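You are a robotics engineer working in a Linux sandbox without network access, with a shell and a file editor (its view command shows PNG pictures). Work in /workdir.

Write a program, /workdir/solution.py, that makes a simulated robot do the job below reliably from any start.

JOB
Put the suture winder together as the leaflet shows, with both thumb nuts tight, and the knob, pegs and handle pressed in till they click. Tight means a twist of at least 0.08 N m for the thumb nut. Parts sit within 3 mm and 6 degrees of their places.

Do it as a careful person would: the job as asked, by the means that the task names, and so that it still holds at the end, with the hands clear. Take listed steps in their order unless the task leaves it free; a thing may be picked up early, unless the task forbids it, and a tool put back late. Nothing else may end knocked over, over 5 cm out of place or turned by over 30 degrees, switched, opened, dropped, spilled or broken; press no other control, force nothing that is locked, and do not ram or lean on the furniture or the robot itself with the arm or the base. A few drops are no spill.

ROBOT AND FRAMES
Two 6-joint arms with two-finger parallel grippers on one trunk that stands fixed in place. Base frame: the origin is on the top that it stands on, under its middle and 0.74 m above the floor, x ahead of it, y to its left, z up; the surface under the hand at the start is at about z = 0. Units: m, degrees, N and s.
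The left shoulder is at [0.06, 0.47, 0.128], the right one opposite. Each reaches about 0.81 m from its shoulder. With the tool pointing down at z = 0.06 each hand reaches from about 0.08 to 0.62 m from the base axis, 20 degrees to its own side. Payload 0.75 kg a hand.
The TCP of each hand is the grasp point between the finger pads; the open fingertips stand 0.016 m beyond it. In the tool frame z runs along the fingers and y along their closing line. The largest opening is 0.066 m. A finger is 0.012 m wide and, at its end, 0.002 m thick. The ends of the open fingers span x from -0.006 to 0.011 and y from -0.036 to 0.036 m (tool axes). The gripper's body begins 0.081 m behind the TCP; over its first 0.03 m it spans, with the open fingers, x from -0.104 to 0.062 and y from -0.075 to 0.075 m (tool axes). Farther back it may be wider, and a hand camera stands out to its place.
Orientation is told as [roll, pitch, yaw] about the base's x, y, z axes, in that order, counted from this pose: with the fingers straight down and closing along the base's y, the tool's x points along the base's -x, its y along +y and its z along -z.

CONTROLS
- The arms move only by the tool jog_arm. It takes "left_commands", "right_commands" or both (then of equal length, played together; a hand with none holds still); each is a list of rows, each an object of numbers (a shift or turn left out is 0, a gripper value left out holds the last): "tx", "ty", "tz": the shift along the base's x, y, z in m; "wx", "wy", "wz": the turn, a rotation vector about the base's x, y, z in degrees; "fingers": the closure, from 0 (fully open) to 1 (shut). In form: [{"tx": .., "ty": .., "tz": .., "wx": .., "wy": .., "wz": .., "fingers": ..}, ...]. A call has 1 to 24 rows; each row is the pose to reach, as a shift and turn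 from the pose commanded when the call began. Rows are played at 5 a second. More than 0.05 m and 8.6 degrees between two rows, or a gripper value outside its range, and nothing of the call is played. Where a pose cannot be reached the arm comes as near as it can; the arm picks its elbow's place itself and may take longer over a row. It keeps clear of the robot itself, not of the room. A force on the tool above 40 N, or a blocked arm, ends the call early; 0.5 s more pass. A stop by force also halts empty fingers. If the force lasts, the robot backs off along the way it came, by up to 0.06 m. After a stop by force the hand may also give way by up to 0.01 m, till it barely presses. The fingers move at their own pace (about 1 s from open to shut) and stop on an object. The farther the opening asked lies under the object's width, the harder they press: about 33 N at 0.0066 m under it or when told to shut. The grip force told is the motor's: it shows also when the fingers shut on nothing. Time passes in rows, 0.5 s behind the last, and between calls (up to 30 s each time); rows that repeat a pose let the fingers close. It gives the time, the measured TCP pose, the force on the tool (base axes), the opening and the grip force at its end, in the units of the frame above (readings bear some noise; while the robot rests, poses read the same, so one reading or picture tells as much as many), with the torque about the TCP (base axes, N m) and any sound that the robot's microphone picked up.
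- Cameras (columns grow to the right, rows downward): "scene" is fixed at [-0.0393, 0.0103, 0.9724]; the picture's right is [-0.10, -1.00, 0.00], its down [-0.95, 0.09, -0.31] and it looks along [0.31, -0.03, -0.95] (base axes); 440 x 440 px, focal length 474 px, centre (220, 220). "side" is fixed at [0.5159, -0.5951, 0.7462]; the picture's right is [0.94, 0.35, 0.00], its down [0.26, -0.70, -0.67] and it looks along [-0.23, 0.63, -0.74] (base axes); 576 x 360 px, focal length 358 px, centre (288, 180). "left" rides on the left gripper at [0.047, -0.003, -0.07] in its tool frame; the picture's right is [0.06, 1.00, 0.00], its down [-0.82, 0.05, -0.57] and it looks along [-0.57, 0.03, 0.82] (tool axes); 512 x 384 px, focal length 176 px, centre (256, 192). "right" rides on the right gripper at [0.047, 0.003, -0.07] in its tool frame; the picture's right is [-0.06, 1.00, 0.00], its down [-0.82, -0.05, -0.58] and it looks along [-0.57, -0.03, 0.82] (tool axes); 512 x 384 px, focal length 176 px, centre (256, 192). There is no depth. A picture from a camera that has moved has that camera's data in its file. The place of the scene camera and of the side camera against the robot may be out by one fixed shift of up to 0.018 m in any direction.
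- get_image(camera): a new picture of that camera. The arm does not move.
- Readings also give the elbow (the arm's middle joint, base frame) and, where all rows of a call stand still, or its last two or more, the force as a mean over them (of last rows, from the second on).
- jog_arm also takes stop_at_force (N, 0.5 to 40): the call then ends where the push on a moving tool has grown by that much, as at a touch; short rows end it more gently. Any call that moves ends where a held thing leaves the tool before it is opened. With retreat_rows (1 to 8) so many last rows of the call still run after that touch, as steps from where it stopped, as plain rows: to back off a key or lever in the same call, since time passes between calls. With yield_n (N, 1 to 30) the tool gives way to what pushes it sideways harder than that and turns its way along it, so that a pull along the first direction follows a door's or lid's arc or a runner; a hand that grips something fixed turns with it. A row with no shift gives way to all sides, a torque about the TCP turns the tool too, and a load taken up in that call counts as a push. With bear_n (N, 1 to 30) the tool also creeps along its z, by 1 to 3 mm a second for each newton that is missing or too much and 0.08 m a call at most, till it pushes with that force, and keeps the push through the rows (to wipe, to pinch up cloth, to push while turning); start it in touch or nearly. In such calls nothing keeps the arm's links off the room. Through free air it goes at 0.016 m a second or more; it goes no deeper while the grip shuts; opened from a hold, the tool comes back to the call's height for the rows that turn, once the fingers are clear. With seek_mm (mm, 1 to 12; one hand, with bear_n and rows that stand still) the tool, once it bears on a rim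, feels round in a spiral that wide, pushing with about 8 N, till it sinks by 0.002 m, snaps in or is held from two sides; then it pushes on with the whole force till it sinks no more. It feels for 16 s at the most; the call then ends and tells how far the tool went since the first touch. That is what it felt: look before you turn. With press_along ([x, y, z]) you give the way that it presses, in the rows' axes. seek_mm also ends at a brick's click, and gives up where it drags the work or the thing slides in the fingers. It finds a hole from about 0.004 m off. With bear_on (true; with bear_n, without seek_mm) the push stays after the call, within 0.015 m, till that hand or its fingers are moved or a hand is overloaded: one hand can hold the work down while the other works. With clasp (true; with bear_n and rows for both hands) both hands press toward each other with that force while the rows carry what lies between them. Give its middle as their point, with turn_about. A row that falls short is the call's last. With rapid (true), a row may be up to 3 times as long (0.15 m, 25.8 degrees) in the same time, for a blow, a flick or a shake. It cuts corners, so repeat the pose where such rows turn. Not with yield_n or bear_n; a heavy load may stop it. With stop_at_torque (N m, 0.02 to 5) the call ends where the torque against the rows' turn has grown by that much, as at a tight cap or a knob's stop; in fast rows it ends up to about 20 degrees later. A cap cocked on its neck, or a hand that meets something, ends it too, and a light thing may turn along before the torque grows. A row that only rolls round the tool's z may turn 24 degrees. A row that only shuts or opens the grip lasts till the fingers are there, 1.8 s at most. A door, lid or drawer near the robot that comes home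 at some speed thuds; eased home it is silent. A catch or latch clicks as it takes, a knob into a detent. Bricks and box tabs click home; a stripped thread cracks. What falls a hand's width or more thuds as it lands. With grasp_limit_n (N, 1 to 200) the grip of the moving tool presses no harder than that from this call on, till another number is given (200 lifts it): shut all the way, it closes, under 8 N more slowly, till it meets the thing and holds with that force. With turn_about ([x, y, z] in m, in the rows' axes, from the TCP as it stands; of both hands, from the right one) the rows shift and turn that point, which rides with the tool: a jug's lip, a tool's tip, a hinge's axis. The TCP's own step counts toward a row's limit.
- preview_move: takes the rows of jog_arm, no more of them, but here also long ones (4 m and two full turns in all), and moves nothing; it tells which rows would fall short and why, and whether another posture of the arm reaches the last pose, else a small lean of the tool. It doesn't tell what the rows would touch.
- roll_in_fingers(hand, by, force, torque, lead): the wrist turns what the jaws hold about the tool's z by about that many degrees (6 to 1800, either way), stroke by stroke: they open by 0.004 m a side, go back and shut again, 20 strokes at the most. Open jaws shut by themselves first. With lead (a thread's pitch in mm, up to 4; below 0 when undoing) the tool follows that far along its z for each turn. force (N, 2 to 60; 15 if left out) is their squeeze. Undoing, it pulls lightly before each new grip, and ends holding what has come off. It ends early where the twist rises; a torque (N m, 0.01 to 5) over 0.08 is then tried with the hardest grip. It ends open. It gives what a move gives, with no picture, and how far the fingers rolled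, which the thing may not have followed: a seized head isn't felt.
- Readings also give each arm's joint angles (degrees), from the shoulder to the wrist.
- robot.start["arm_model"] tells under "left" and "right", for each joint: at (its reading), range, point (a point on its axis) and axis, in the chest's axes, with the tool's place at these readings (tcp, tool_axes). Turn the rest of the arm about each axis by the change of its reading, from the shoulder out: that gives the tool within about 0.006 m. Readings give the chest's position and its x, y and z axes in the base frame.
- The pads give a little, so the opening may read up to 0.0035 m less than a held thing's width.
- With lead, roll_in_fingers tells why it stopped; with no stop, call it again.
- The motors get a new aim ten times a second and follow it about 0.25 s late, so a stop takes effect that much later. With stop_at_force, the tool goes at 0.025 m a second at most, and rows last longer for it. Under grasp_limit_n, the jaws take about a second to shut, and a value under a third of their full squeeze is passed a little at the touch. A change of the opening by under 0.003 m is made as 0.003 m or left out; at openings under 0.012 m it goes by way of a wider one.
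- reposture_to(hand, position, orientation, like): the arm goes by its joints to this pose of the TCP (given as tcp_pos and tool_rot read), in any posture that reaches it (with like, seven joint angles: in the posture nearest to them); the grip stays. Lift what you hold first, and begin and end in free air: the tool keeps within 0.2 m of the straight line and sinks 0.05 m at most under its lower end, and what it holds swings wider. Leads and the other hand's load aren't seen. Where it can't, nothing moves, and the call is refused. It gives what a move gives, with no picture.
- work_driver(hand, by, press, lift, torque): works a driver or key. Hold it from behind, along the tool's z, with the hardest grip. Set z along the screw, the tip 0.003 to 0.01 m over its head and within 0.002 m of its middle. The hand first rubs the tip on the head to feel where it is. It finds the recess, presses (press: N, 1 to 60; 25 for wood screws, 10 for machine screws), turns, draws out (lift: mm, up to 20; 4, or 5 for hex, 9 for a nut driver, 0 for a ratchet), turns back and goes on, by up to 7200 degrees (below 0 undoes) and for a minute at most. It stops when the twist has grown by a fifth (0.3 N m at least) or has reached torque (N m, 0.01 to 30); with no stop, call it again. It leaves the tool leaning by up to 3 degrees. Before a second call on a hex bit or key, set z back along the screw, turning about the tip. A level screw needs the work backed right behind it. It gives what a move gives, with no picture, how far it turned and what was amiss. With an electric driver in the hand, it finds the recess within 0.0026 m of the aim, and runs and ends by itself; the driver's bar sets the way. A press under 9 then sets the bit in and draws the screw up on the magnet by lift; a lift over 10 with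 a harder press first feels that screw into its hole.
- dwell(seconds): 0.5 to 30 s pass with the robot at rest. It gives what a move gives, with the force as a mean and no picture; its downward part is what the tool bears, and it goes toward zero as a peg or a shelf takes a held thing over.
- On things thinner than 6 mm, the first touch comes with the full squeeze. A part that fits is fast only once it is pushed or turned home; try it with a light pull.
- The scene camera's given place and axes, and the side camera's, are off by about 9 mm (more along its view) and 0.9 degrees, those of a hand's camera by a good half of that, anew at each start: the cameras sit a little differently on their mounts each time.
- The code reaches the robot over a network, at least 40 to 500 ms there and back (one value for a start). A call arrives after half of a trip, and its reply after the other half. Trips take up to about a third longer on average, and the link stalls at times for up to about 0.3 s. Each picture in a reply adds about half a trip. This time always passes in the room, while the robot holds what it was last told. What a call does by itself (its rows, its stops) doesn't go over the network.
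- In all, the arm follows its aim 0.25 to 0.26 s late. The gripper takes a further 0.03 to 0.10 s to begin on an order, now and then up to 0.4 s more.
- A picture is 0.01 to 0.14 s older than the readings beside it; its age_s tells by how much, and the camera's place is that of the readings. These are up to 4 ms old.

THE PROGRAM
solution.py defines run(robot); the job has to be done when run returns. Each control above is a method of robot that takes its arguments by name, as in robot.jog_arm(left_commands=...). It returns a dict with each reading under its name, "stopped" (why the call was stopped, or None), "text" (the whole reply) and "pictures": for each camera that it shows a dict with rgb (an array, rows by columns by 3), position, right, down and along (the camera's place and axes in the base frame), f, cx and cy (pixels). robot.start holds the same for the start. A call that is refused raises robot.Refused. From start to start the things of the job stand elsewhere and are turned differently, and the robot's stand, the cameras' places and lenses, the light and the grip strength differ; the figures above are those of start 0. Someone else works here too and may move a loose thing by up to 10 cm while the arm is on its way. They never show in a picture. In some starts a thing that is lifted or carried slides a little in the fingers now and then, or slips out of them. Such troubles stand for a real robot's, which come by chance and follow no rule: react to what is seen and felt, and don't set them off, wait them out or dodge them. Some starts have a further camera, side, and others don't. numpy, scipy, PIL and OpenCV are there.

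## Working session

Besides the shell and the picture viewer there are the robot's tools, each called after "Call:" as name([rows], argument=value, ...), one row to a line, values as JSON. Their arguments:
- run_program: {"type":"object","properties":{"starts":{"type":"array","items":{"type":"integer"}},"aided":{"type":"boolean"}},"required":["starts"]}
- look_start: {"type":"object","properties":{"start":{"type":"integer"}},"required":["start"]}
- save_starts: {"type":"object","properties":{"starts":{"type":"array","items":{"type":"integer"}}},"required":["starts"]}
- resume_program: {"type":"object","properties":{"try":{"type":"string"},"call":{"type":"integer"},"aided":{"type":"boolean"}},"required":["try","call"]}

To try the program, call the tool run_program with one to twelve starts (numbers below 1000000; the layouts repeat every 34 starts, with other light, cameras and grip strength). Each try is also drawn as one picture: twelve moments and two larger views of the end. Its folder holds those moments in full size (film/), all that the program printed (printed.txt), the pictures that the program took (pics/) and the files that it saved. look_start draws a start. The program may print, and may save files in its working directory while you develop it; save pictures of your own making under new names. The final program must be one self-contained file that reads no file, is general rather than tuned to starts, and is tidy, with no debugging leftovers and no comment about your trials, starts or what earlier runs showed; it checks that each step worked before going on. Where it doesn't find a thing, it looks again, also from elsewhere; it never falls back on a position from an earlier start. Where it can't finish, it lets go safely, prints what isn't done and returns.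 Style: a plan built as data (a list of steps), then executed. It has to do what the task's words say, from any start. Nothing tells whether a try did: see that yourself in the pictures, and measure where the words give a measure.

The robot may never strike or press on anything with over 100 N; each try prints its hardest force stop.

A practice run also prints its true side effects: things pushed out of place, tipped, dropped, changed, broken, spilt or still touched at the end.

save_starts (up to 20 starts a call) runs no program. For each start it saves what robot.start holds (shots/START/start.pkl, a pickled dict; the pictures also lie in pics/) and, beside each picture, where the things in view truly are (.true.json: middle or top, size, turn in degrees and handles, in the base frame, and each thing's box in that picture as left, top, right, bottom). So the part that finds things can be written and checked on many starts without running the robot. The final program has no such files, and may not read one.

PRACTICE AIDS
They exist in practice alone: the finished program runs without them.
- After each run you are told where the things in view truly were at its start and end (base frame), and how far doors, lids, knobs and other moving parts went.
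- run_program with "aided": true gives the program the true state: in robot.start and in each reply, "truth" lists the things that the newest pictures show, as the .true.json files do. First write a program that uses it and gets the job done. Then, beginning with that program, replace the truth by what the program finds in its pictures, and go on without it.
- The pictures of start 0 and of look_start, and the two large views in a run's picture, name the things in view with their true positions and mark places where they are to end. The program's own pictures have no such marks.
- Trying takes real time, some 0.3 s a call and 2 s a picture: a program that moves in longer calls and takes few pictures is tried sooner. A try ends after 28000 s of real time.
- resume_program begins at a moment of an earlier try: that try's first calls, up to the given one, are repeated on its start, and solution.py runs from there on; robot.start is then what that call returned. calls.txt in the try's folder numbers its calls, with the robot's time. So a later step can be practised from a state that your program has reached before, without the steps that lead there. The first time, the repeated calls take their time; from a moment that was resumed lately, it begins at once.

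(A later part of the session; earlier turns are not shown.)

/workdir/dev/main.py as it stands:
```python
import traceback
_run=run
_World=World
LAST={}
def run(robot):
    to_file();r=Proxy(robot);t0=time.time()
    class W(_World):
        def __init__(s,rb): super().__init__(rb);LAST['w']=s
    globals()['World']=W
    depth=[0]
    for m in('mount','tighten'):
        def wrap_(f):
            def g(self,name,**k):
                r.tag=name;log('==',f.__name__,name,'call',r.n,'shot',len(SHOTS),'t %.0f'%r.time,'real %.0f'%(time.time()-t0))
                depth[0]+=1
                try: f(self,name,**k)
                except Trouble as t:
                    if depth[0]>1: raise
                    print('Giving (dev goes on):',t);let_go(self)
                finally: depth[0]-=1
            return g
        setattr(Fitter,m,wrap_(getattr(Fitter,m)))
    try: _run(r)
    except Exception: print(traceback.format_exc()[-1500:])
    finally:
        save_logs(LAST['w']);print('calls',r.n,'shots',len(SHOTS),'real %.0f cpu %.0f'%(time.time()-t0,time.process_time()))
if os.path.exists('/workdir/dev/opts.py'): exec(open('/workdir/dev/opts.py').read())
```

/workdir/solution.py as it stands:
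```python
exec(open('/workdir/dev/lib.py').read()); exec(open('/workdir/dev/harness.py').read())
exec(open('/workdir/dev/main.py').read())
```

```bash
cd /workdir && python3 tools/build.py | cut -c1-200 | head -20 && cp final.py solution.py && wc -l solution.py && ls
```

```text
unused def tighten
unused const _
undefined set() lines 2578
2578 solution.py
dev
final.py
pics
runs
shots
solution.py
src
start0
tmp
tools
```

Call:
run_program(starts=[42,44,45,47,48,49,50,51,53,54,56,57])

```text
start 42: the program ran to its end; ended at 1079 s after 586 calls; force stops 0; side effects: wd peg is still touched; picture: runs/034_start42/film.png
truly, at the start (base frame, m): winder base middle [0.366, -0.032, 0.04], turned -89.0 degrees; yellow line reel middle [0.387, 0.235, 0.055], turned -62.0 degrees; reel axle middle [0.304, 0.278, 0.022], turned 178.0 degrees; guide roller middle [0.494, -0.061, 0.01], turned -45.0 degrees; winding wheel middle [0.441, -0.246, 0.014], turned -90.0 degrees; crank wheel middle [0.335, -0.284, 0.014], turned -68.0 degrees; axle knob middle [0.291, 0.204, 0.022], turned 169.0 degrees; thumb nut middle [0.148, -0.068, 0.006], turned -96.0 degrees; thumb nut middle [0.224, -0.106, 0.006], turned 72.0 degrees; winding peg middle [0.235, -0.216, 0.038], turned -102.0 degrees; winding peg middle [0.226, -0.26, 0.038], turned -102.0 degrees; crank handle middle [0.556, -0.414, 0.008], turned -30.0 degrees; peg block middle [0.226, -0.26, 0.009], turned -102.0 degrees; spool rest middle [0.348, 0.243, 0.017], turned -101.0 degrees; leaflet middle [0.633, -0.068, 0.133], turned -91.0 degrees
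truly, at the end (base frame, m): winder base middle [0.366, -0.032, 0.04], turned -89.0 degrees; yellow line reel middle [0.391, 0.055, 0.061], turned 1.0 degrees; reel axle middle [0.39, 0.057, 0.066], turned 1.0 degrees; guide roller middle [0.307, 0.055, 0.062], turned -34.0 degrees; winding wheel middle [0.332, -0.063, 0.032], turned -66.0 degrees; crank wheel middle [0.379, -0.124, 0.032], turned -88.0 degrees; axle knob middle [0.39, 0.027, 0.066], turned 5.0 degrees; thumb nut middle [0.379, -0.125, 0.053], turned -84.0 degrees; thumb nut middle [0.331, -0.063, 0.053], turned 117.0 degrees; winding peg middle [0.344, -0.09, 0.052], turned 144.0 degrees; winding peg middle [0.289, -0.441, 0.335], turned -165.0 degrees; crank handle middle [0.38, -0.149, 0.043], turned -63.0 degrees; peg block middle [0.225, -0.261, 0.009], turned -101.0 degrees; spool rest middle [0.348, 0.243, 0.017], turned -101.0 degrees
Done: mount the reel.
Done: mount the axle.
Done: mount the knob.
Done: mount the roller.
Done: mount the winding wheel.
Done: mount the crank wheel.
Done: mount the first nut.
Done: tighten the first nut.
Done: mount the second nut.
Done: tighten the second nut.
Done: mount the handle.
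Done: mount the first peg.
Mishap with the second peg: the second peg doesn't click.
Mishap with the second peg: the second peg doesn't click.
Mishap with the second peg: there is no place to put the second peg down.
Mishap with the second peg: the second peg doesn't click.
Mishap with the second peg: there is no place to put the second peg down.
Mishap with the second peg: the second peg doesn't click.
Mishap with the second peg: there is no place to put the second peg down.
Giving up: the second peg won't go into its place.
Not done: mount the second peg.
The right hand isn't clear: there is no place to put the second peg down.

start 44: the program ran to its end; ended at 1331 s after 636 calls; force stops 2, the hardest at 46 N; side effects: none; picture: runs/034_start44/film.png
truly, at the start (base frame, m): winder base middle [0.274, 0.014, 0.04], turned -77.0 degrees; yellow line reel middle [0.0, -0.22, 0.055], turned 123.0 degrees; reel axle middle [0.086, -0.255, 0.022], turned 3.0 degrees; guide roller middle [0.286, -0.249, 0.01], turned -129.0 degrees; winding wheel middle [-0.022, 0.322, 0.014], turned 101.0 degrees; crank wheel middle [0.148, 0.313, 0.014], turned -32.0 degrees; axle knob middle [0.093, -0.181, 0.022], turned -6.0 degrees; thumb nut middle [-0.01, 0.191, 0.006], turned -175.0 degrees; thumb nut middle [-0.246, 0.353, 0.006], turned 87.0 degrees; winding peg middle [0.118, 0.13, 0.038], turned 101.0 degrees; winding peg middle [0.109, 0.174, 0.038], turned 101.0 degrees; crank handle middle [0.007, 0.124, 0.008], turned 4.0 degrees; peg block middle [0.109, 0.174, 0.009], turned 101.0 degrees; spool rest middle [0.039, -0.224, 0.017], turned 84.0 degrees
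truly, at the end (base frame, m): winder base middle [0.274, 0.014, 0.04], turned -77.0 degrees; yellow line reel middle [0.278, 0.104, 0.061], turned 13.0 degrees; reel axle middle [0.279, 0.106, 0.066], turned -167.0 degrees; guide roller middle [0.198, 0.087, 0.062], turned 55.0 degrees; winding wheel middle [0.247, -0.024, 0.032], turned 103.0 degrees; crank wheel middle [0.306, -0.073, 0.032], turned -76.0 degrees; axle knob middle [0.285, 0.077, 0.066], turned 13.0 degrees; thumb nut middle [0.307, -0.074, 0.053], turned 29.0 degrees; thumb nut middle [0.247, -0.023, 0.053], turned 2.0 degrees; winding peg middle [0.241, 0.004, 0.052], turned 114.0 degrees; winding peg middle [0.253, -0.052, 0.052], turned 97.0 degrees; crank handle middle [0.313, -0.098, 0.043], turned -80.0 degrees
Done: mount the reel.
Done: mount the axle.
Done: mount the knob.
Done: mount the roller.
Done: mount the winding wheel.
Done: mount the crank wheel.
Done: mount the first nut.
Done: tighten the first nut.
Done: mount the second nut.
Done: tighten the second nut.
Done: mount the handle.
Done: mount the first peg.
Done: mount the second peg.

start 45: the program ran to its end; ended at 916 s after 557 calls; force stops 0; side effects: none; picture: runs/034_start45/film.png
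truly, at the start (base frame, m): winder base middle [0.268, 0.051, 0.04], turned 9.0 degrees; yellow line reel middle [0.394, 0.301, 0.055], turned -36.0 degrees; reel axle middle [0.3, 0.302, 0.022], turned -156.0 degrees; guide roller middle [0.286, -0.143, 0.01], turned 89.0 degrees; winding wheel middle [0.463, -0.262, 0.014], turned -63.0 degrees; crank wheel middle [0.208, -0.356, 0.014], turned -108.0 degrees; axle knob middle [0.321, 0.231, 0.022], turned -165.0 degrees; thumb nut middle [0.354, -0.157, 0.006], turned 78.0 degrees; thumb nut middle [0.157, -0.193, 0.006], turned 37.0 degrees; winding peg middle [0.318, -0.298, 0.038], turned -87.0 degrees; winding peg middle [0.32, -0.343, 0.038], turned -87.0 degrees; crank handle middle [0.437, -0.096, 0.008], turned 51.0 degrees; spool rest middle [0.355, 0.291, 0.017], turned -75.0 degrees; peg block middle [0.32, -0.343, 0.009], turned -87.0 degrees; leaflet middle [0.632, -0.015, 0.133], turned -90.0 degrees
truly, at the end (base frame, m): winder base middle [0.268, 0.051, 0.04], turned 9.0 degrees; yellow line reel middle [0.178, 0.063, 0.061], turned 99.0 degrees; reel axle middle [0.177, 0.061, 0.066], turned -81.0 degrees; guide roller middle [0.191, -0.02, 0.062], turned 128.0 degrees; winding wheel middle [0.303, 0.021, 0.032], turned 9.0 degrees; crank wheel middle [0.358, 0.077, 0.032], turned 10.0 degrees; axle knob middle [0.206, 0.066, 0.066], turned -81.0 degrees; thumb nut middle [0.303, 0.021, 0.053], turned 1.0 degrees; thumb nut middle [0.357, 0.078, 0.053], turned -172.0 degrees; winding peg middle [0.331, 0.026, 0.052], turned 82.0 degrees; winding peg middle [0.274, 0.017, 0.052], turned 3.0 degrees; crank handle middle [0.382, 0.082, 0.043], turned 48.0 degrees; peg block middle [0.319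, -0.344, 0.009], turned -87.0 degrees; spool rest middle [0.355, 0.291, 0.017], turned -75.0 degrees
Done: mount the reel.
Done: mount the axle.
Done: mount the knob.
Done: mount the roller.
Done: mount the winding wheel.
Done: mount the crank wheel.
Done: mount the first nut.
Done: tighten the first nut.
Done: mount the second nut.
Done: tighten the second nut.
Done: mount the handle.
Done: mount the first peg.
Done: mount the second peg.

start 47: the program ran to its end; ended at 894 s after 554 calls; force stops 0; side effects: none; picture: runs/034_start47/film.png
truly, at the start (base frame, m): winder base middle [0.401, -0.034, 0.04], turned -95.0 degrees; yellow line reel middle [0.284, 0.228, 0.055], turned -68.0 degrees; reel axle middle [0.206, 0.279, 0.022], turned 172.0 degrees; guide roller middle [0.202, -0.005, 0.01], turned 128.0 degrees; winding wheel middle [0.501, -0.289, 0.014], turned -165.0 degrees; crank wheel middle [0.507, -0.448, 0.014], turned 87.0 degrees; axle knob middle [0.185, 0.207, 0.022], turned 163.0 degrees; thumb nut middle [0.107, -0.248, 0.006], turned 133.0 degrees; thumb nut middle [0.423, -0.324, 0.006], turned -100.0 degrees; winding peg middle [0.317, -0.247, 0.038], turned -86.0 degrees; winding peg middle [0.32, -0.292, 0.038], turned -86.0 degrees; crank handle middle [0.237, -0.143, 0.008], turned 66.0 degrees; peg block middle [0.32, -0.292, 0.009], turned -86.0 degrees; spool rest middle [0.246, 0.24, 0.017], turned -107.0 degrees; leaflet middle [0.625, -0.003, 0.133], turned -89.0 degrees
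truly, at the end (base frame, m): winder base middle [0.401, -0.034, 0.04], turned -95.0 degrees; yellow line reel middle [0.435, 0.051, 0.061], turned -5.0 degrees; reel axle middle [0.434, 0.053, 0.066], turned -6.0 degrees; guide roller middle [0.352, 0.059, 0.062], turned 122.0 degrees; winding wheel middle [0.363, -0.06, 0.032], turned 85.0 degrees; crank wheel middle [0.404, -0.127, 0.032], turned -96.0 degrees; axle knob middle [0.432, 0.023, 0.066], turned 174.0 degrees; thumb nut middle [0.404, -0.127, 0.053], turned 137.0 degrees; thumb nut middle [0.363, -0.061, 0.053], turned 47.0 degrees; winding peg middle [0.361, -0.089, 0.052], turned 162.0 degrees; winding peg middle [0.366, -0.031, 0.053], turned -71.0 degrees; crank handle middle [0.402, -0.152, 0.043], turned -85.0 degrees; peg block middle [0.318, -0.292, 0.009], turned -87.0 degrees; spool rest middle [0.246, 0.24, 0.017], turned -107.0 degrees
Done: mount the reel.
Done: mount the axle.
Done: mount the knob.
Done: mount the roller.
Done: mount the winding wheel.
Done: mount the crank wheel.
Done: mount the first nut.
Done: tighten the first nut.
Mishap with the second nut: the second nut isn't where it was seen.
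Done: mount the second nut.
Done: tighten the second nut.
Done: mount the handle.
Done: mount the first peg.
Done: mount the second peg.

start 48: the program ran to its end; ended at 1078 s after 595 calls; force stops 0; side effects: none; picture: runs/034_start48/film.png
truly, at the start (base frame, m): winder base middle [0.283, -0.052, 0.04], turned 7.0 degrees; yellow line reel middle [0.419, 0.21, 0.055], turned -75.0 degrees; reel axle middle [0.348, 0.27, 0.022], turned 165.0 degrees; guide roller middle [0.396, 0.369, 0.01], turned 175.0 degrees; winding wheel middle [0.426, -0.246, 0.014], turned -106.0 degrees; crank wheel middle [0.129, -0.267, 0.014], turned 12.0 degrees; axle knob middle [0.318, 0.202, 0.022], turned 156.0 degrees; thumb nut middle [0.226, -0.256, 0.006], turned -100.0 degrees; thumb nut middle [0.315, -0.191, 0.006], turned -142.0 degrees; winding peg middle [0.313, -0.258, 0.038], turned -90.0 degrees; winding peg middle [0.312, -0.303, 0.038], turned -90.0 degrees; crank handle middle [0.19, -0.386, 0.008], turned -75.0 degrees; spool rest middle [0.383, 0.227, 0.017], turned -114.0 degrees; peg block middle [0.312, -0.303, 0.009], turned -90.0 degrees; leaflet middle [0.62, -0.018, 0.133], turned -90.0 degrees
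truly, at the end (base frame, m): winder base middle [0.283, -0.052, 0.04], turned 7.0 degrees; yellow line reel middle [0.194, -0.037, 0.061], turned -83.0 degrees; reel axle middle [0.193, -0.038, 0.066], turned 97.0 degrees; guide roller middle [0.203, -0.121, 0.062], turned -79.0 degrees; winding wheel middle [0.317, -0.084, 0.032], turned 5.0 degrees; crank wheel middle [0.374, -0.03, 0.032], turned 9.0 degrees; axle knob middle [0.222, -0.035, 0.066], turned -83.0 degrees; thumb nut middle [0.317, -0.083, 0.053], turned 172.0 degrees; thumb nut middle [0.374, -0.029, 0.053], turned -110.0 degrees; winding peg middle [0.345, -0.081, 0.052], turned -125.0 degrees; winding peg middle [0.288, -0.086, 0.052], turned -12.0 degrees; crank handle middle [0.398, -0.026, 0.043], turned -73.0 degrees; peg block middle [0.311, -0.304, 0.009], turned -90.0 degrees; spool rest middle [0.384, 0.226, 0.017], turned -114.0 degrees
Done: mount the reel.
Done: mount the axle.
Done: mount the knob.
Done: mount the roller.
Done: mount the winding wheel.
Done: mount the crank wheel.
Done: mount the first nut.
Done: tighten the first nut.
Mishap with the second nut: the second nut isn't where it was seen.
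Done: mount the second nut.
Done: tighten the second nut.
Done: mount the handle.
Done: mount the first peg.
Done: mount the second peg.

start 49: the program ran to its end; ended at 1384 s after 716 calls; force stops 1, the hardest at 40 N; side effects: none; picture: runs/034_start49/film.png
truly, at the start (base frame, m): winder base middle [0.356, 0.032, 0.04], turned 165.0 degrees; yellow line reel middle [0.46, 0.31, 0.055], turned -47.0 degrees; reel axle middle [0.369, 0.329, 0.022], turned -167.0 degrees; guide roller middle [0.141, -0.029, 0.01], turned -57.0 degrees; winding wheel middle [0.544, -0.322, 0.014], turned -28.0 degrees; crank wheel middle [0.433, -0.361, 0.014], turned 97.0 degrees; axle knob middle [0.375, 0.255, 0.022], turned -176.0 degrees; thumb nut middle [0.355, -0.423, 0.006], turned 173.0 degrees; thumb nut middle [0.123, -0.143, 0.006], turned 160.0 degrees; winding peg middle [0.36, -0.136, 0.038], turned -115.0 degrees; winding peg middle [0.341, -0.176, 0.038], turned -115.0 degrees; crank handle middle [0.453, -0.225, 0.008], turned 149.0 degrees; peg block middle [0.341, -0.176, 0.009], turned -115.0 degrees; leaflet middle [0.632, -0.015, 0.133], turned -90.0 degrees; spool rest middle [0.42, 0.307, 0.017], turned -86.0 degrees
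truly, at the end (base frame, m): winder base middle [0.356, 0.032, 0.04], turned 165.0 degrees; yellow line reel middle [0.434, -0.016, 0.061], turned -105.0 degrees; reel axle middle [0.436, -0.015, 0.066], turned 75.0 degrees; guide roller middle [0.456, 0.065, 0.062], turned 7.0 degrees; winding wheel middle [0.336, 0.074, 0.032], turned -18.0 degrees; crank wheel middle [0.264, 0.044, 0.032], turned 164.0 degrees; axle knob middle [0.408, -0.008, 0.066], turned -105.0 degrees; thumb nut middle [0.336, 0.073, 0.053], turned -71.0 degrees; thumb nut middle [0.264, 0.044, 0.053], turned -136.0 degrees; winding peg middle [0.363, 0.065, 0.052], turned -11.0 degrees; winding peg middle [0.309, 0.083, 0.052], turned 159.0 degrees; crank handle middle [0.24, 0.051, 0.043], turned -149.0 degrees; spool rest middle [0.42, 0.307, 0.017], turned -86.0 degrees; peg block middle [0.339, -0.179, 0.009], turned -114.0 degrees
Done: mount the reel.
Done: mount the axle.
Mishap with the knob: the knob doesn't click.
Mishap with the knob: the knob doesn't click.
Mishap with the knob: the knob doesn't click.
Done: mount the knob.
Done: mount the roller.
Done: mount the winding wheel.
Done: mount the crank wheel.
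Done: mount the first nut.
Done: tighten the first nut.
Done: mount the second nut.
Done: tighten the second nut.
Done: mount the handle.
Done: mount the first peg.
Done: mount the second peg.

start 50: the program ran to its end; ended at 1059 s after 598 calls; force stops 0; side effects: none; picture: runs/034_start50/film.png
truly, at the start (base frame, m): winder base middle [0.271, -0.015, 0.04], turned -90.0 degrees; yellow line reel middle [0.359, 0.275, 0.055], turned -51.0 degrees; reel axle middle [0.269, 0.3, 0.022], turned -171.0 degrees; guide roller middle [0.172, 0.261, 0.01], turned 95.0 degrees; winding wheel middle [0.07, -0.104, 0.014], turned -175.0 degrees; crank wheel middle [0.056, -0.322, 0.014], turned -30.0 degrees; axle knob middle [0.271, 0.226, 0.022], turned 180.0 degrees; thumb nut middle [0.388, -0.064, 0.006], turned -44.0 degrees; thumb nut middle [0.307, -0.273, 0.006], turned 8.0 degrees; winding peg middle [0.207, -0.271, 0.038], turned -70.0 degrees; winding peg middle [0.222, -0.313, 0.038], turned -70.0 degrees; crank handle middle [0.514, -0.352, 0.008], turned -51.0 degrees; leaflet middle [0.523, -0.018, 0.133], turned -90.0 degrees; spool rest middle [0.319, 0.275, 0.017], turned -90.0 degrees; peg block middle [0.222, -0.313, 0.009], turned -70.0 degrees
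truly, at the end (base frame, m): winder base middle [0.271, -0.015, 0.04], turned -90.0 degrees; yellow line reel middle [0.297, 0.072, 0.061], turned 0.0 degrees; reel axle middle [0.296, 0.073, 0.066], turned 0.0 degrees; guide roller middle [0.212, 0.073, 0.062], turned -4.0 degrees; winding wheel middle [0.236, -0.045, 0.032], turned -91.0 degrees; crank wheel middle [0.283, -0.107, 0.032], turned -89.0 degrees; axle knob middle [0.296, 0.044, 0.066], turned 180.0 degrees; thumb nut middle [0.283, -0.107, 0.053], turned -152.0 degrees; thumb nut middle [0.236, -0.045, 0.053], turned 125.0 degrees; winding peg middle [0.236, -0.016, 0.052], turned -2.0 degrees; winding peg middle [0.235, -0.074, 0.052], turned -157.0 degrees; crank handle middle [0.283, -0.132, 0.043], turned -92.0 degrees; peg block middle [0.221, -0.314, 0.009], turned -70.0 degrees; spool rest middle [0.32, 0.276, 0.017], turned -89.0 degrees
Done: mount the reel.
Done: mount the axle.
Done: mount the knob.
Done: mount the roller.
Done: mount the winding wheel.
Done: mount the crank wheel.
Done: mount the first nut.
Done: tighten the first nut.
Mishap with the second nut: the second nut isn't where it was seen.
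Done: mount the second nut.
Done: tighten the second nut.
Mishap with the handle: the handle sticks.
Mishap with the handle: the handle sticks.
Done: mount the handle.
Done: mount the first peg.
Done: mount the second peg.

start 51: the program ran to its end; ended at 1030 s after 544 calls; force stops 0; side effects: none; picture: runs/034_start51/film.png
truly, at the start (base frame, m): winder base middle [0.263, -0.04, 0.04], turned 7.0 degrees; yellow line reel middle [0.367, 0.22, 0.055], turned -47.0 degrees; reel axle middle [0.275, 0.239, 0.022], turned -167.0 degrees; guide roller middle [0.446, -0.038, 0.01], turned 171.0 degrees; winding wheel middle [0.391, -0.205, 0.014], turned -166.0 degrees; crank wheel middle [0.077, -0.253, 0.014], turned 20.0 degrees; axle knob middle [0.282, 0.165, 0.022], turned -176.0 degrees; thumb nut middle [0.341, -0.293, 0.006], turned -90.0 degrees; thumb nut middle [0.198, -0.234, 0.006], turned -140.0 degrees; winding peg middle [0.262, -0.263, 0.038], turned -93.0 degrees; winding peg middle [0.26, -0.308, 0.038], turned -93.0 degrees; crank handle middle [0.537, -0.283, 0.008], turned -37.0 degrees; spool rest middle [0.327, 0.217, 0.017], turned -86.0 degrees; peg block middle [0.26, -0.308, 0.009], turned -93.0 degrees; leaflet middle [0.582, -0.015, 0.133], turned -90.0 degrees
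truly, at the end (base frame, m): winder base middle [0.263, -0.04, 0.04], turned 7.0 degrees; yellow line reel middle [0.173, -0.025, 0.061], turned 97.0 degrees; reel axle middle [0.171, -0.026, 0.066], turned 97.0 degrees; guide roller middle [0.183, -0.108, 0.062], turned -91.0 degrees; winding wheel middle [0.297, -0.071, 0.032], turned 8.0 degrees; crank wheel middle [0.353, -0.017, 0.032], turned 7.0 degrees; axle knob middle [0.2, -0.023, 0.066], turned -83.0 degrees; thumb nut middle [0.297, -0.071, 0.053], turned 168.0 degrees; thumb nut middle [0.353, -0.016, 0.053], turned -8.0 degrees; winding peg middle [0.325, -0.067, 0.053], turned -144.0 degrees; winding peg middle [0.268, -0.075, 0.052], turned -9.0 degrees; crank handle middle [0.378, -0.014, 0.043], turned -59.0 degrees; peg block middle [0.26, -0.309, 0.009], turned -92.0 degrees; spool rest middle [0.328, 0.217, 0.017], turned -86.0 degrees
Done: mount the reel.
Done: mount the axle.
Done: mount the knob.
Done: mount the roller.
Done: mount the winding wheel.
Done: mount the crank wheel.
Done: mount the first nut.
Done: tighten the first nut.
Done: mount the second nut.
Done: tighten the second nut.
Done: mount the handle.
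Done: mount the first peg.
Done: mount the second peg.

start 53: the program ran to its end; ended at 1188 s after 587 calls; force stops 0; side effects: none; picture: runs/034_start53/film.png
truly, at the start (base frame, m): winder base middle [0.32, 0.013, 0.04], turned -104.0 degrees; yellow line reel middle [0.383, 0.295, 0.055], turned -64.0 degrees; reel axle middle [0.301, 0.339, 0.022], turned 176.0 degrees; guide roller middle [0.154, 0.215, 0.01], turned 11.0 degrees; winding wheel middle [0.432, -0.294, 0.014], turned -7.0 degrees; crank wheel middle [0.401, -0.46, 0.014], turned -119.0 degrees; axle knob middle [0.286, 0.266, 0.022], turned 167.0 degrees; thumb nut middle [0.17, -0.253, 0.006], turned -34.0 degrees; thumb nut middle [0.159, -0.329, 0.006], turned -109.0 degrees; winding peg middle [0.317, -0.225, 0.038], turned -88.0 degrees; winding peg middle [0.318, -0.27, 0.038], turned -88.0 degrees; crank handle middle [0.632, -0.266, 0.008], turned 34.0 degrees; spool rest middle [0.344, 0.304, 0.017], turned -103.0 degrees; leaflet middle [0.6, -0.007, 0.133], turned -80.0 degrees; peg block middle [0.318, -0.27, 0.009], turned -88.0 degrees
truly, at the end (base frame, m): winder base middle [0.321, 0.013, 0.04], turned -104.0 degrees; yellow line reel middle [0.366, 0.091, 0.061], turned -14.0 degrees; reel axle middle [0.366, 0.093, 0.066], turned -14.0 degrees; guide roller middle [0.285, 0.112, 0.062], turned 66.0 degrees; winding wheel middle [0.279, -0.007, 0.032], turned 76.0 degrees; crank wheel middle [0.31, -0.079, 0.032], turned -105.0 degrees; axle knob middle [0.359, 0.064, 0.066], turned 166.0 degrees; thumb nut middle [0.279, -0.008, 0.053], turned -155.0 degrees; thumb nut middle [0.31, -0.079, 0.053], turned 171.0 degrees;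 winding peg middle [0.273, -0.035, 0.052], turned -73.0 degrees; winding peg middle [0.286, 0.021, 0.052], turned -113.0 degrees; crank handle middle [0.304, -0.104, 0.043], turned -14.0 degrees; peg block middle [0.315, -0.27, 0.009], turned -88.0 degrees; spool rest middle [0.345, 0.303, 0.017], turned -103.0 degrees
Done: mount the reel.
Done: mount the axle.
Done: mount the knob.
Done: mount the roller.
Done: mount the winding wheel.
Mishap with the crank wheel: the crank wheel slipped out of the right hand.
Done: mount the crank wheel.
Done: mount the first nut.
Done: tighten the first nut.
Done: mount the second nut.
Done: tighten the second nut.
Done: mount the handle.
Done: mount the first peg.
Done: mount the second peg.

start 54: the program ran to its end; ended at 1210 s after 584 calls; force stops 0; side effects: none; picture: runs/034_start54/film.png
truly, at the start (base frame, m): winder base middle [0.222, -0.046, 0.04], turned -160.0 degrees; yellow line reel middle [0.284, 0.272, 0.055], turned -35.0 degrees; reel axle middle [0.19, 0.273, 0.022], turned -155.0 degrees; guide roller middle [0.324, 0.118, 0.01], turned 125.0 degrees; winding wheel middle [0.437, -0.251, 0.014], turned -31.0 degrees; crank wheel middle [0.545, -0.408, 0.014], turned 48.0 degrees; axle knob middle [0.212, 0.201, 0.022], turned -164.0 degrees; thumb nut middle [0.194, -0.351, 0.006], turned 121.0 degrees; thumb nut middle [0.411, -0.341, 0.006], turned 152.0 degrees; winding peg middle [0.328, -0.269, 0.038], turned -88.0 degrees; winding peg middle [0.33, -0.314, 0.038], turned -88.0 degrees; crank handle middle [0.548, -0.267, 0.008], turned -76.0 degrees; spool rest middle [0.245, 0.262, 0.017], turned -74.0 degrees; peg block middle [0.33, -0.314, 0.009], turned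 -88.0 degrees; leaflet middle [0.625, -0.011, 0.133], turned -88.0 degrees
truly, at the end (base frame, m): winder base middle [0.222, -0.046, 0.04], turned -160.0 degrees; yellow line reel middle [0.312, -0.039, 0.061], turned -70.0 degrees; reel axle middle [0.315, -0.04, 0.066], turned -70.0 degrees; guide roller middle [0.286, 0.038, 0.062], turned 55.0 degrees; winding wheel middle [0.183, -0.023, 0.032], turned 21.0 degrees; crank wheel middle [0.139, -0.088, 0.032], turned -159.0 degrees; axle knob middle [0.287, -0.049, 0.066], turned 110.0 degrees; thumb nut middle [0.182, -0.023, 0.053], turned 6.0 degrees; thumb nut middle [0.139, -0.088, 0.053], turned 93.0 degrees; winding peg middle [0.156, -0.033, 0.052], turned -86.0 degrees; winding peg middle [0.21, -0.012, 0.052], turned -178.0 degrees; crank handle middle [0.116, -0.097, 0.043], turned -146.0 degrees; peg block middle [0.33, -0.315, 0.009], turned -88.0 degrees; spool rest middle [0.246, 0.257, 0.017], turned -73.0 degrees
Done: mount the reel.
Mishap with the axle: the fingers didn't shut squarely on the axle.
Done: mount the axle.
Done: mount the knob.
Done: mount the roller.
Done: mount the winding wheel.
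Done: mount the crank wheel.
Done: mount the first nut.
Done: tighten the first nut.
Done: mount the second nut.
Done: tighten the second nut.
Done: mount the handle.
Done: mount the first peg.
Mishap with the second peg: the second peg sticks.
Done: mount the second peg.

start 56: the program ran to its end; ended at 918 s after 556 calls; force stops 0; side effects: none; picture: runs/034_start56/film.png
truly, at the start (base frame, m): winder base middle [0.35, -0.005, 0.04], turned -82.0 degrees; yellow line reel middle [0.419, 0.325, 0.055], turned -45.0 degrees; reel axle middle [0.327, 0.342, 0.022], turned -165.0 degrees; guide roller middle [0.117, 0.148, 0.01], turned 5.0 degrees; winding wheel middle [0.393, -0.246, 0.014], turned 179.0 degrees; crank wheel middle [0.518, -0.374, 0.014], turned 141.0 degrees; axle knob middle [0.335, 0.268, 0.022], turned -174.0 degrees; thumb nut middle [0.463, -0.203, 0.006], turned -100.0 degrees; thumb nut middle [0.331, -0.43, 0.006], turned -66.0 degrees; winding peg middle [0.251, -0.252, 0.038], turned -53.0 degrees; winding peg middle [0.278, -0.288, 0.038], turned -53.0 degrees; crank handle middle [0.153, -0.165, 0.008], turned -136.0 degrees; peg block middle [0.278, -0.288, 0.009], turned -53.0 degrees; spool rest middle [0.379, 0.321, 0.017], turned -84.0 degrees; leaflet middle [0.631, 0.027, 0.133], turned -90.0 degrees
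truly, at the end (base frame, m): winder base middle [0.35, -0.005, 0.04], turned -82.0 degrees; yellow line reel middle [0.363, 0.084, 0.061], turned -172.0 degrees; reel axle middle [0.363, 0.086, 0.066], turned -173.0 degrees; guide roller middle [0.281, 0.074, 0.062], turned 93.0 degrees; winding wheel middle [0.32, -0.039, 0.032], turned 100.0 degrees; crank wheel middle [0.374, -0.094, 0.032], turned -81.0 degrees; axle knob middle [0.367, 0.057, 0.066], turned 7.0 degrees; thumb nut middle [0.374, -0.095, 0.053], turned -133.0 degrees; thumb nut middle [0.32, -0.039, 0.053], turned -86.0 degrees; winding peg middle [0.315, -0.01, 0.052], turned -16.0 degrees; winding peg middle [0.325, -0.068, 0.052], turned -59.0 degrees; crank handle middle [0.378, -0.119, 0.043], turned -83.0 degrees; spool rest middle [0.38, 0.322, 0.017], turned -85.0 degrees; peg block middle [0.278, -0.286, 0.009], turned -53.0 degrees
Done: mount the reel.
Done: mount the axle.
Done: mount the knob.
Done: mount the roller.
Done: mount the winding wheel.
Done: mount the crank wheel.
Done: mount the first nut.
Done: tighten the first nut.
Done: mount the second nut.
Done: tighten the second nut.
Done: mount the handle.
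Done: mount the first peg.
Done: mount the second peg.

start 57: the program ran to its end; ended at 1384 s after 684 calls; force stops 0; side effects: none; picture: runs/034_start57/film.png
truly, at the start (base frame, m): winder base middle [0.409, 0.019, 0.04], turned 86.0 degrees; yellow line reel middle [0.424, 0.314, 0.055], turned -53.0 degrees; reel axle middle [0.335, 0.344, 0.022], turned -173.0 degrees; guide roller middle [0.269, -0.053, 0.01], turned -43.0 degrees; winding wheel middle [0.48, -0.238, 0.014], turned -90.0 degrees; crank wheel middle [0.582, -0.308, 0.014], turned 165.0 degrees; axle knob middle [0.334, 0.269, 0.022], turned 178.0 degrees; thumb nut middle [0.323, -0.175, 0.006], turned 103.0 degrees; thumb nut middle [0.166, -0.008, 0.006], turned 70.0 degrees; winding peg middle [0.388, -0.295, 0.038], turned -116.0 degrees; winding peg middle [0.369, -0.336, 0.038], turned -116.0 degrees; crank handle middle [0.223, -0.293, 0.008], turned -9.0 degrees; spool rest middle [0.384, 0.316, 0.017], turned -92.0 degrees; peg block middle [0.369, -0.336, 0.009], turned -116.0 degrees; leaflet middle [0.634, -0.014, 0.133], turned -90.0 degrees
truly, at the end (base frame, m): winder base middle [0.409, 0.019, 0.04], turned 86.0 degrees; yellow line reel middle [0.377, -0.066, 0.061], turned -4.0 degrees; reel axle middle [0.378, -0.068, 0.066], turned 176.0 degrees; guide roller middle [0.461, -0.073, 0.062], turned 64.0 degrees; winding wheel middle [0.446, 0.046, 0.032], turned -96.0 degrees; crank wheel middle [0.404, 0.111, 0.032], turned 87.0 degrees; axle knob middle [0.38, -0.039, 0.066], turned -4.0 degrees; thumb nut middle [0.446, 0.046, 0.053], turned 42.0 degrees; thumb nut middle [0.404, 0.112, 0.053], turned -11.0 degrees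; winding peg middle [0.442, 0.017, 0.052], turned -32.0 degrees; winding peg middle [0.449, 0.075, 0.052], turned 146.0 degrees; crank handle middle [0.405, 0.136, 0.043], turned 41.0 degrees; peg block middle [0.367, -0.336, 0.009], turned -115.0 degrees; spool rest middle [0.386, 0.316, 0.017], turned -92.0 degrees
Done: mount the reel.
Done: mount the axle.
Done: mount the knob.
Done: mount the roller.
Done: mount the winding wheel.
Done: mount the crank wheel.
Mishap with the first nut: the first nut slipped out of the right hand.
Done: mount the first nut.
Done: tighten the first nut.
Mishap with the second nut: the second nut isn't where it was seen.
Done: mount the second nut.
Done: tighten the second nut.
Mishap with the handle: the handle sticks.
Done: mount the handle.
Done: mount the first peg.
Done: mount the second peg.
```

```bash
cd /workdir && cp solution.py tmp/final_034.py; ls runs/034_start42; wc -l src/*.py
```

```text
calls.txt
film
film.png
pics
printed.txt
solution.py
    32 src/a2_paint.py
   132 src/a_geom.py
   175 src/b_shape.py
   197 src/c_vision.py
   125 src/d_parts.py
   121 src/e_kin.py
   111 src/f_belief.py
   244 src/g_arm.py
   319 src/h2_find.py
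   143 src/h3_eyes.py
   256 src/h_world.py
   141 src/i_grip.py
   561 src/j_skill.py
    46 src/k_plan.py
  2603 total
```

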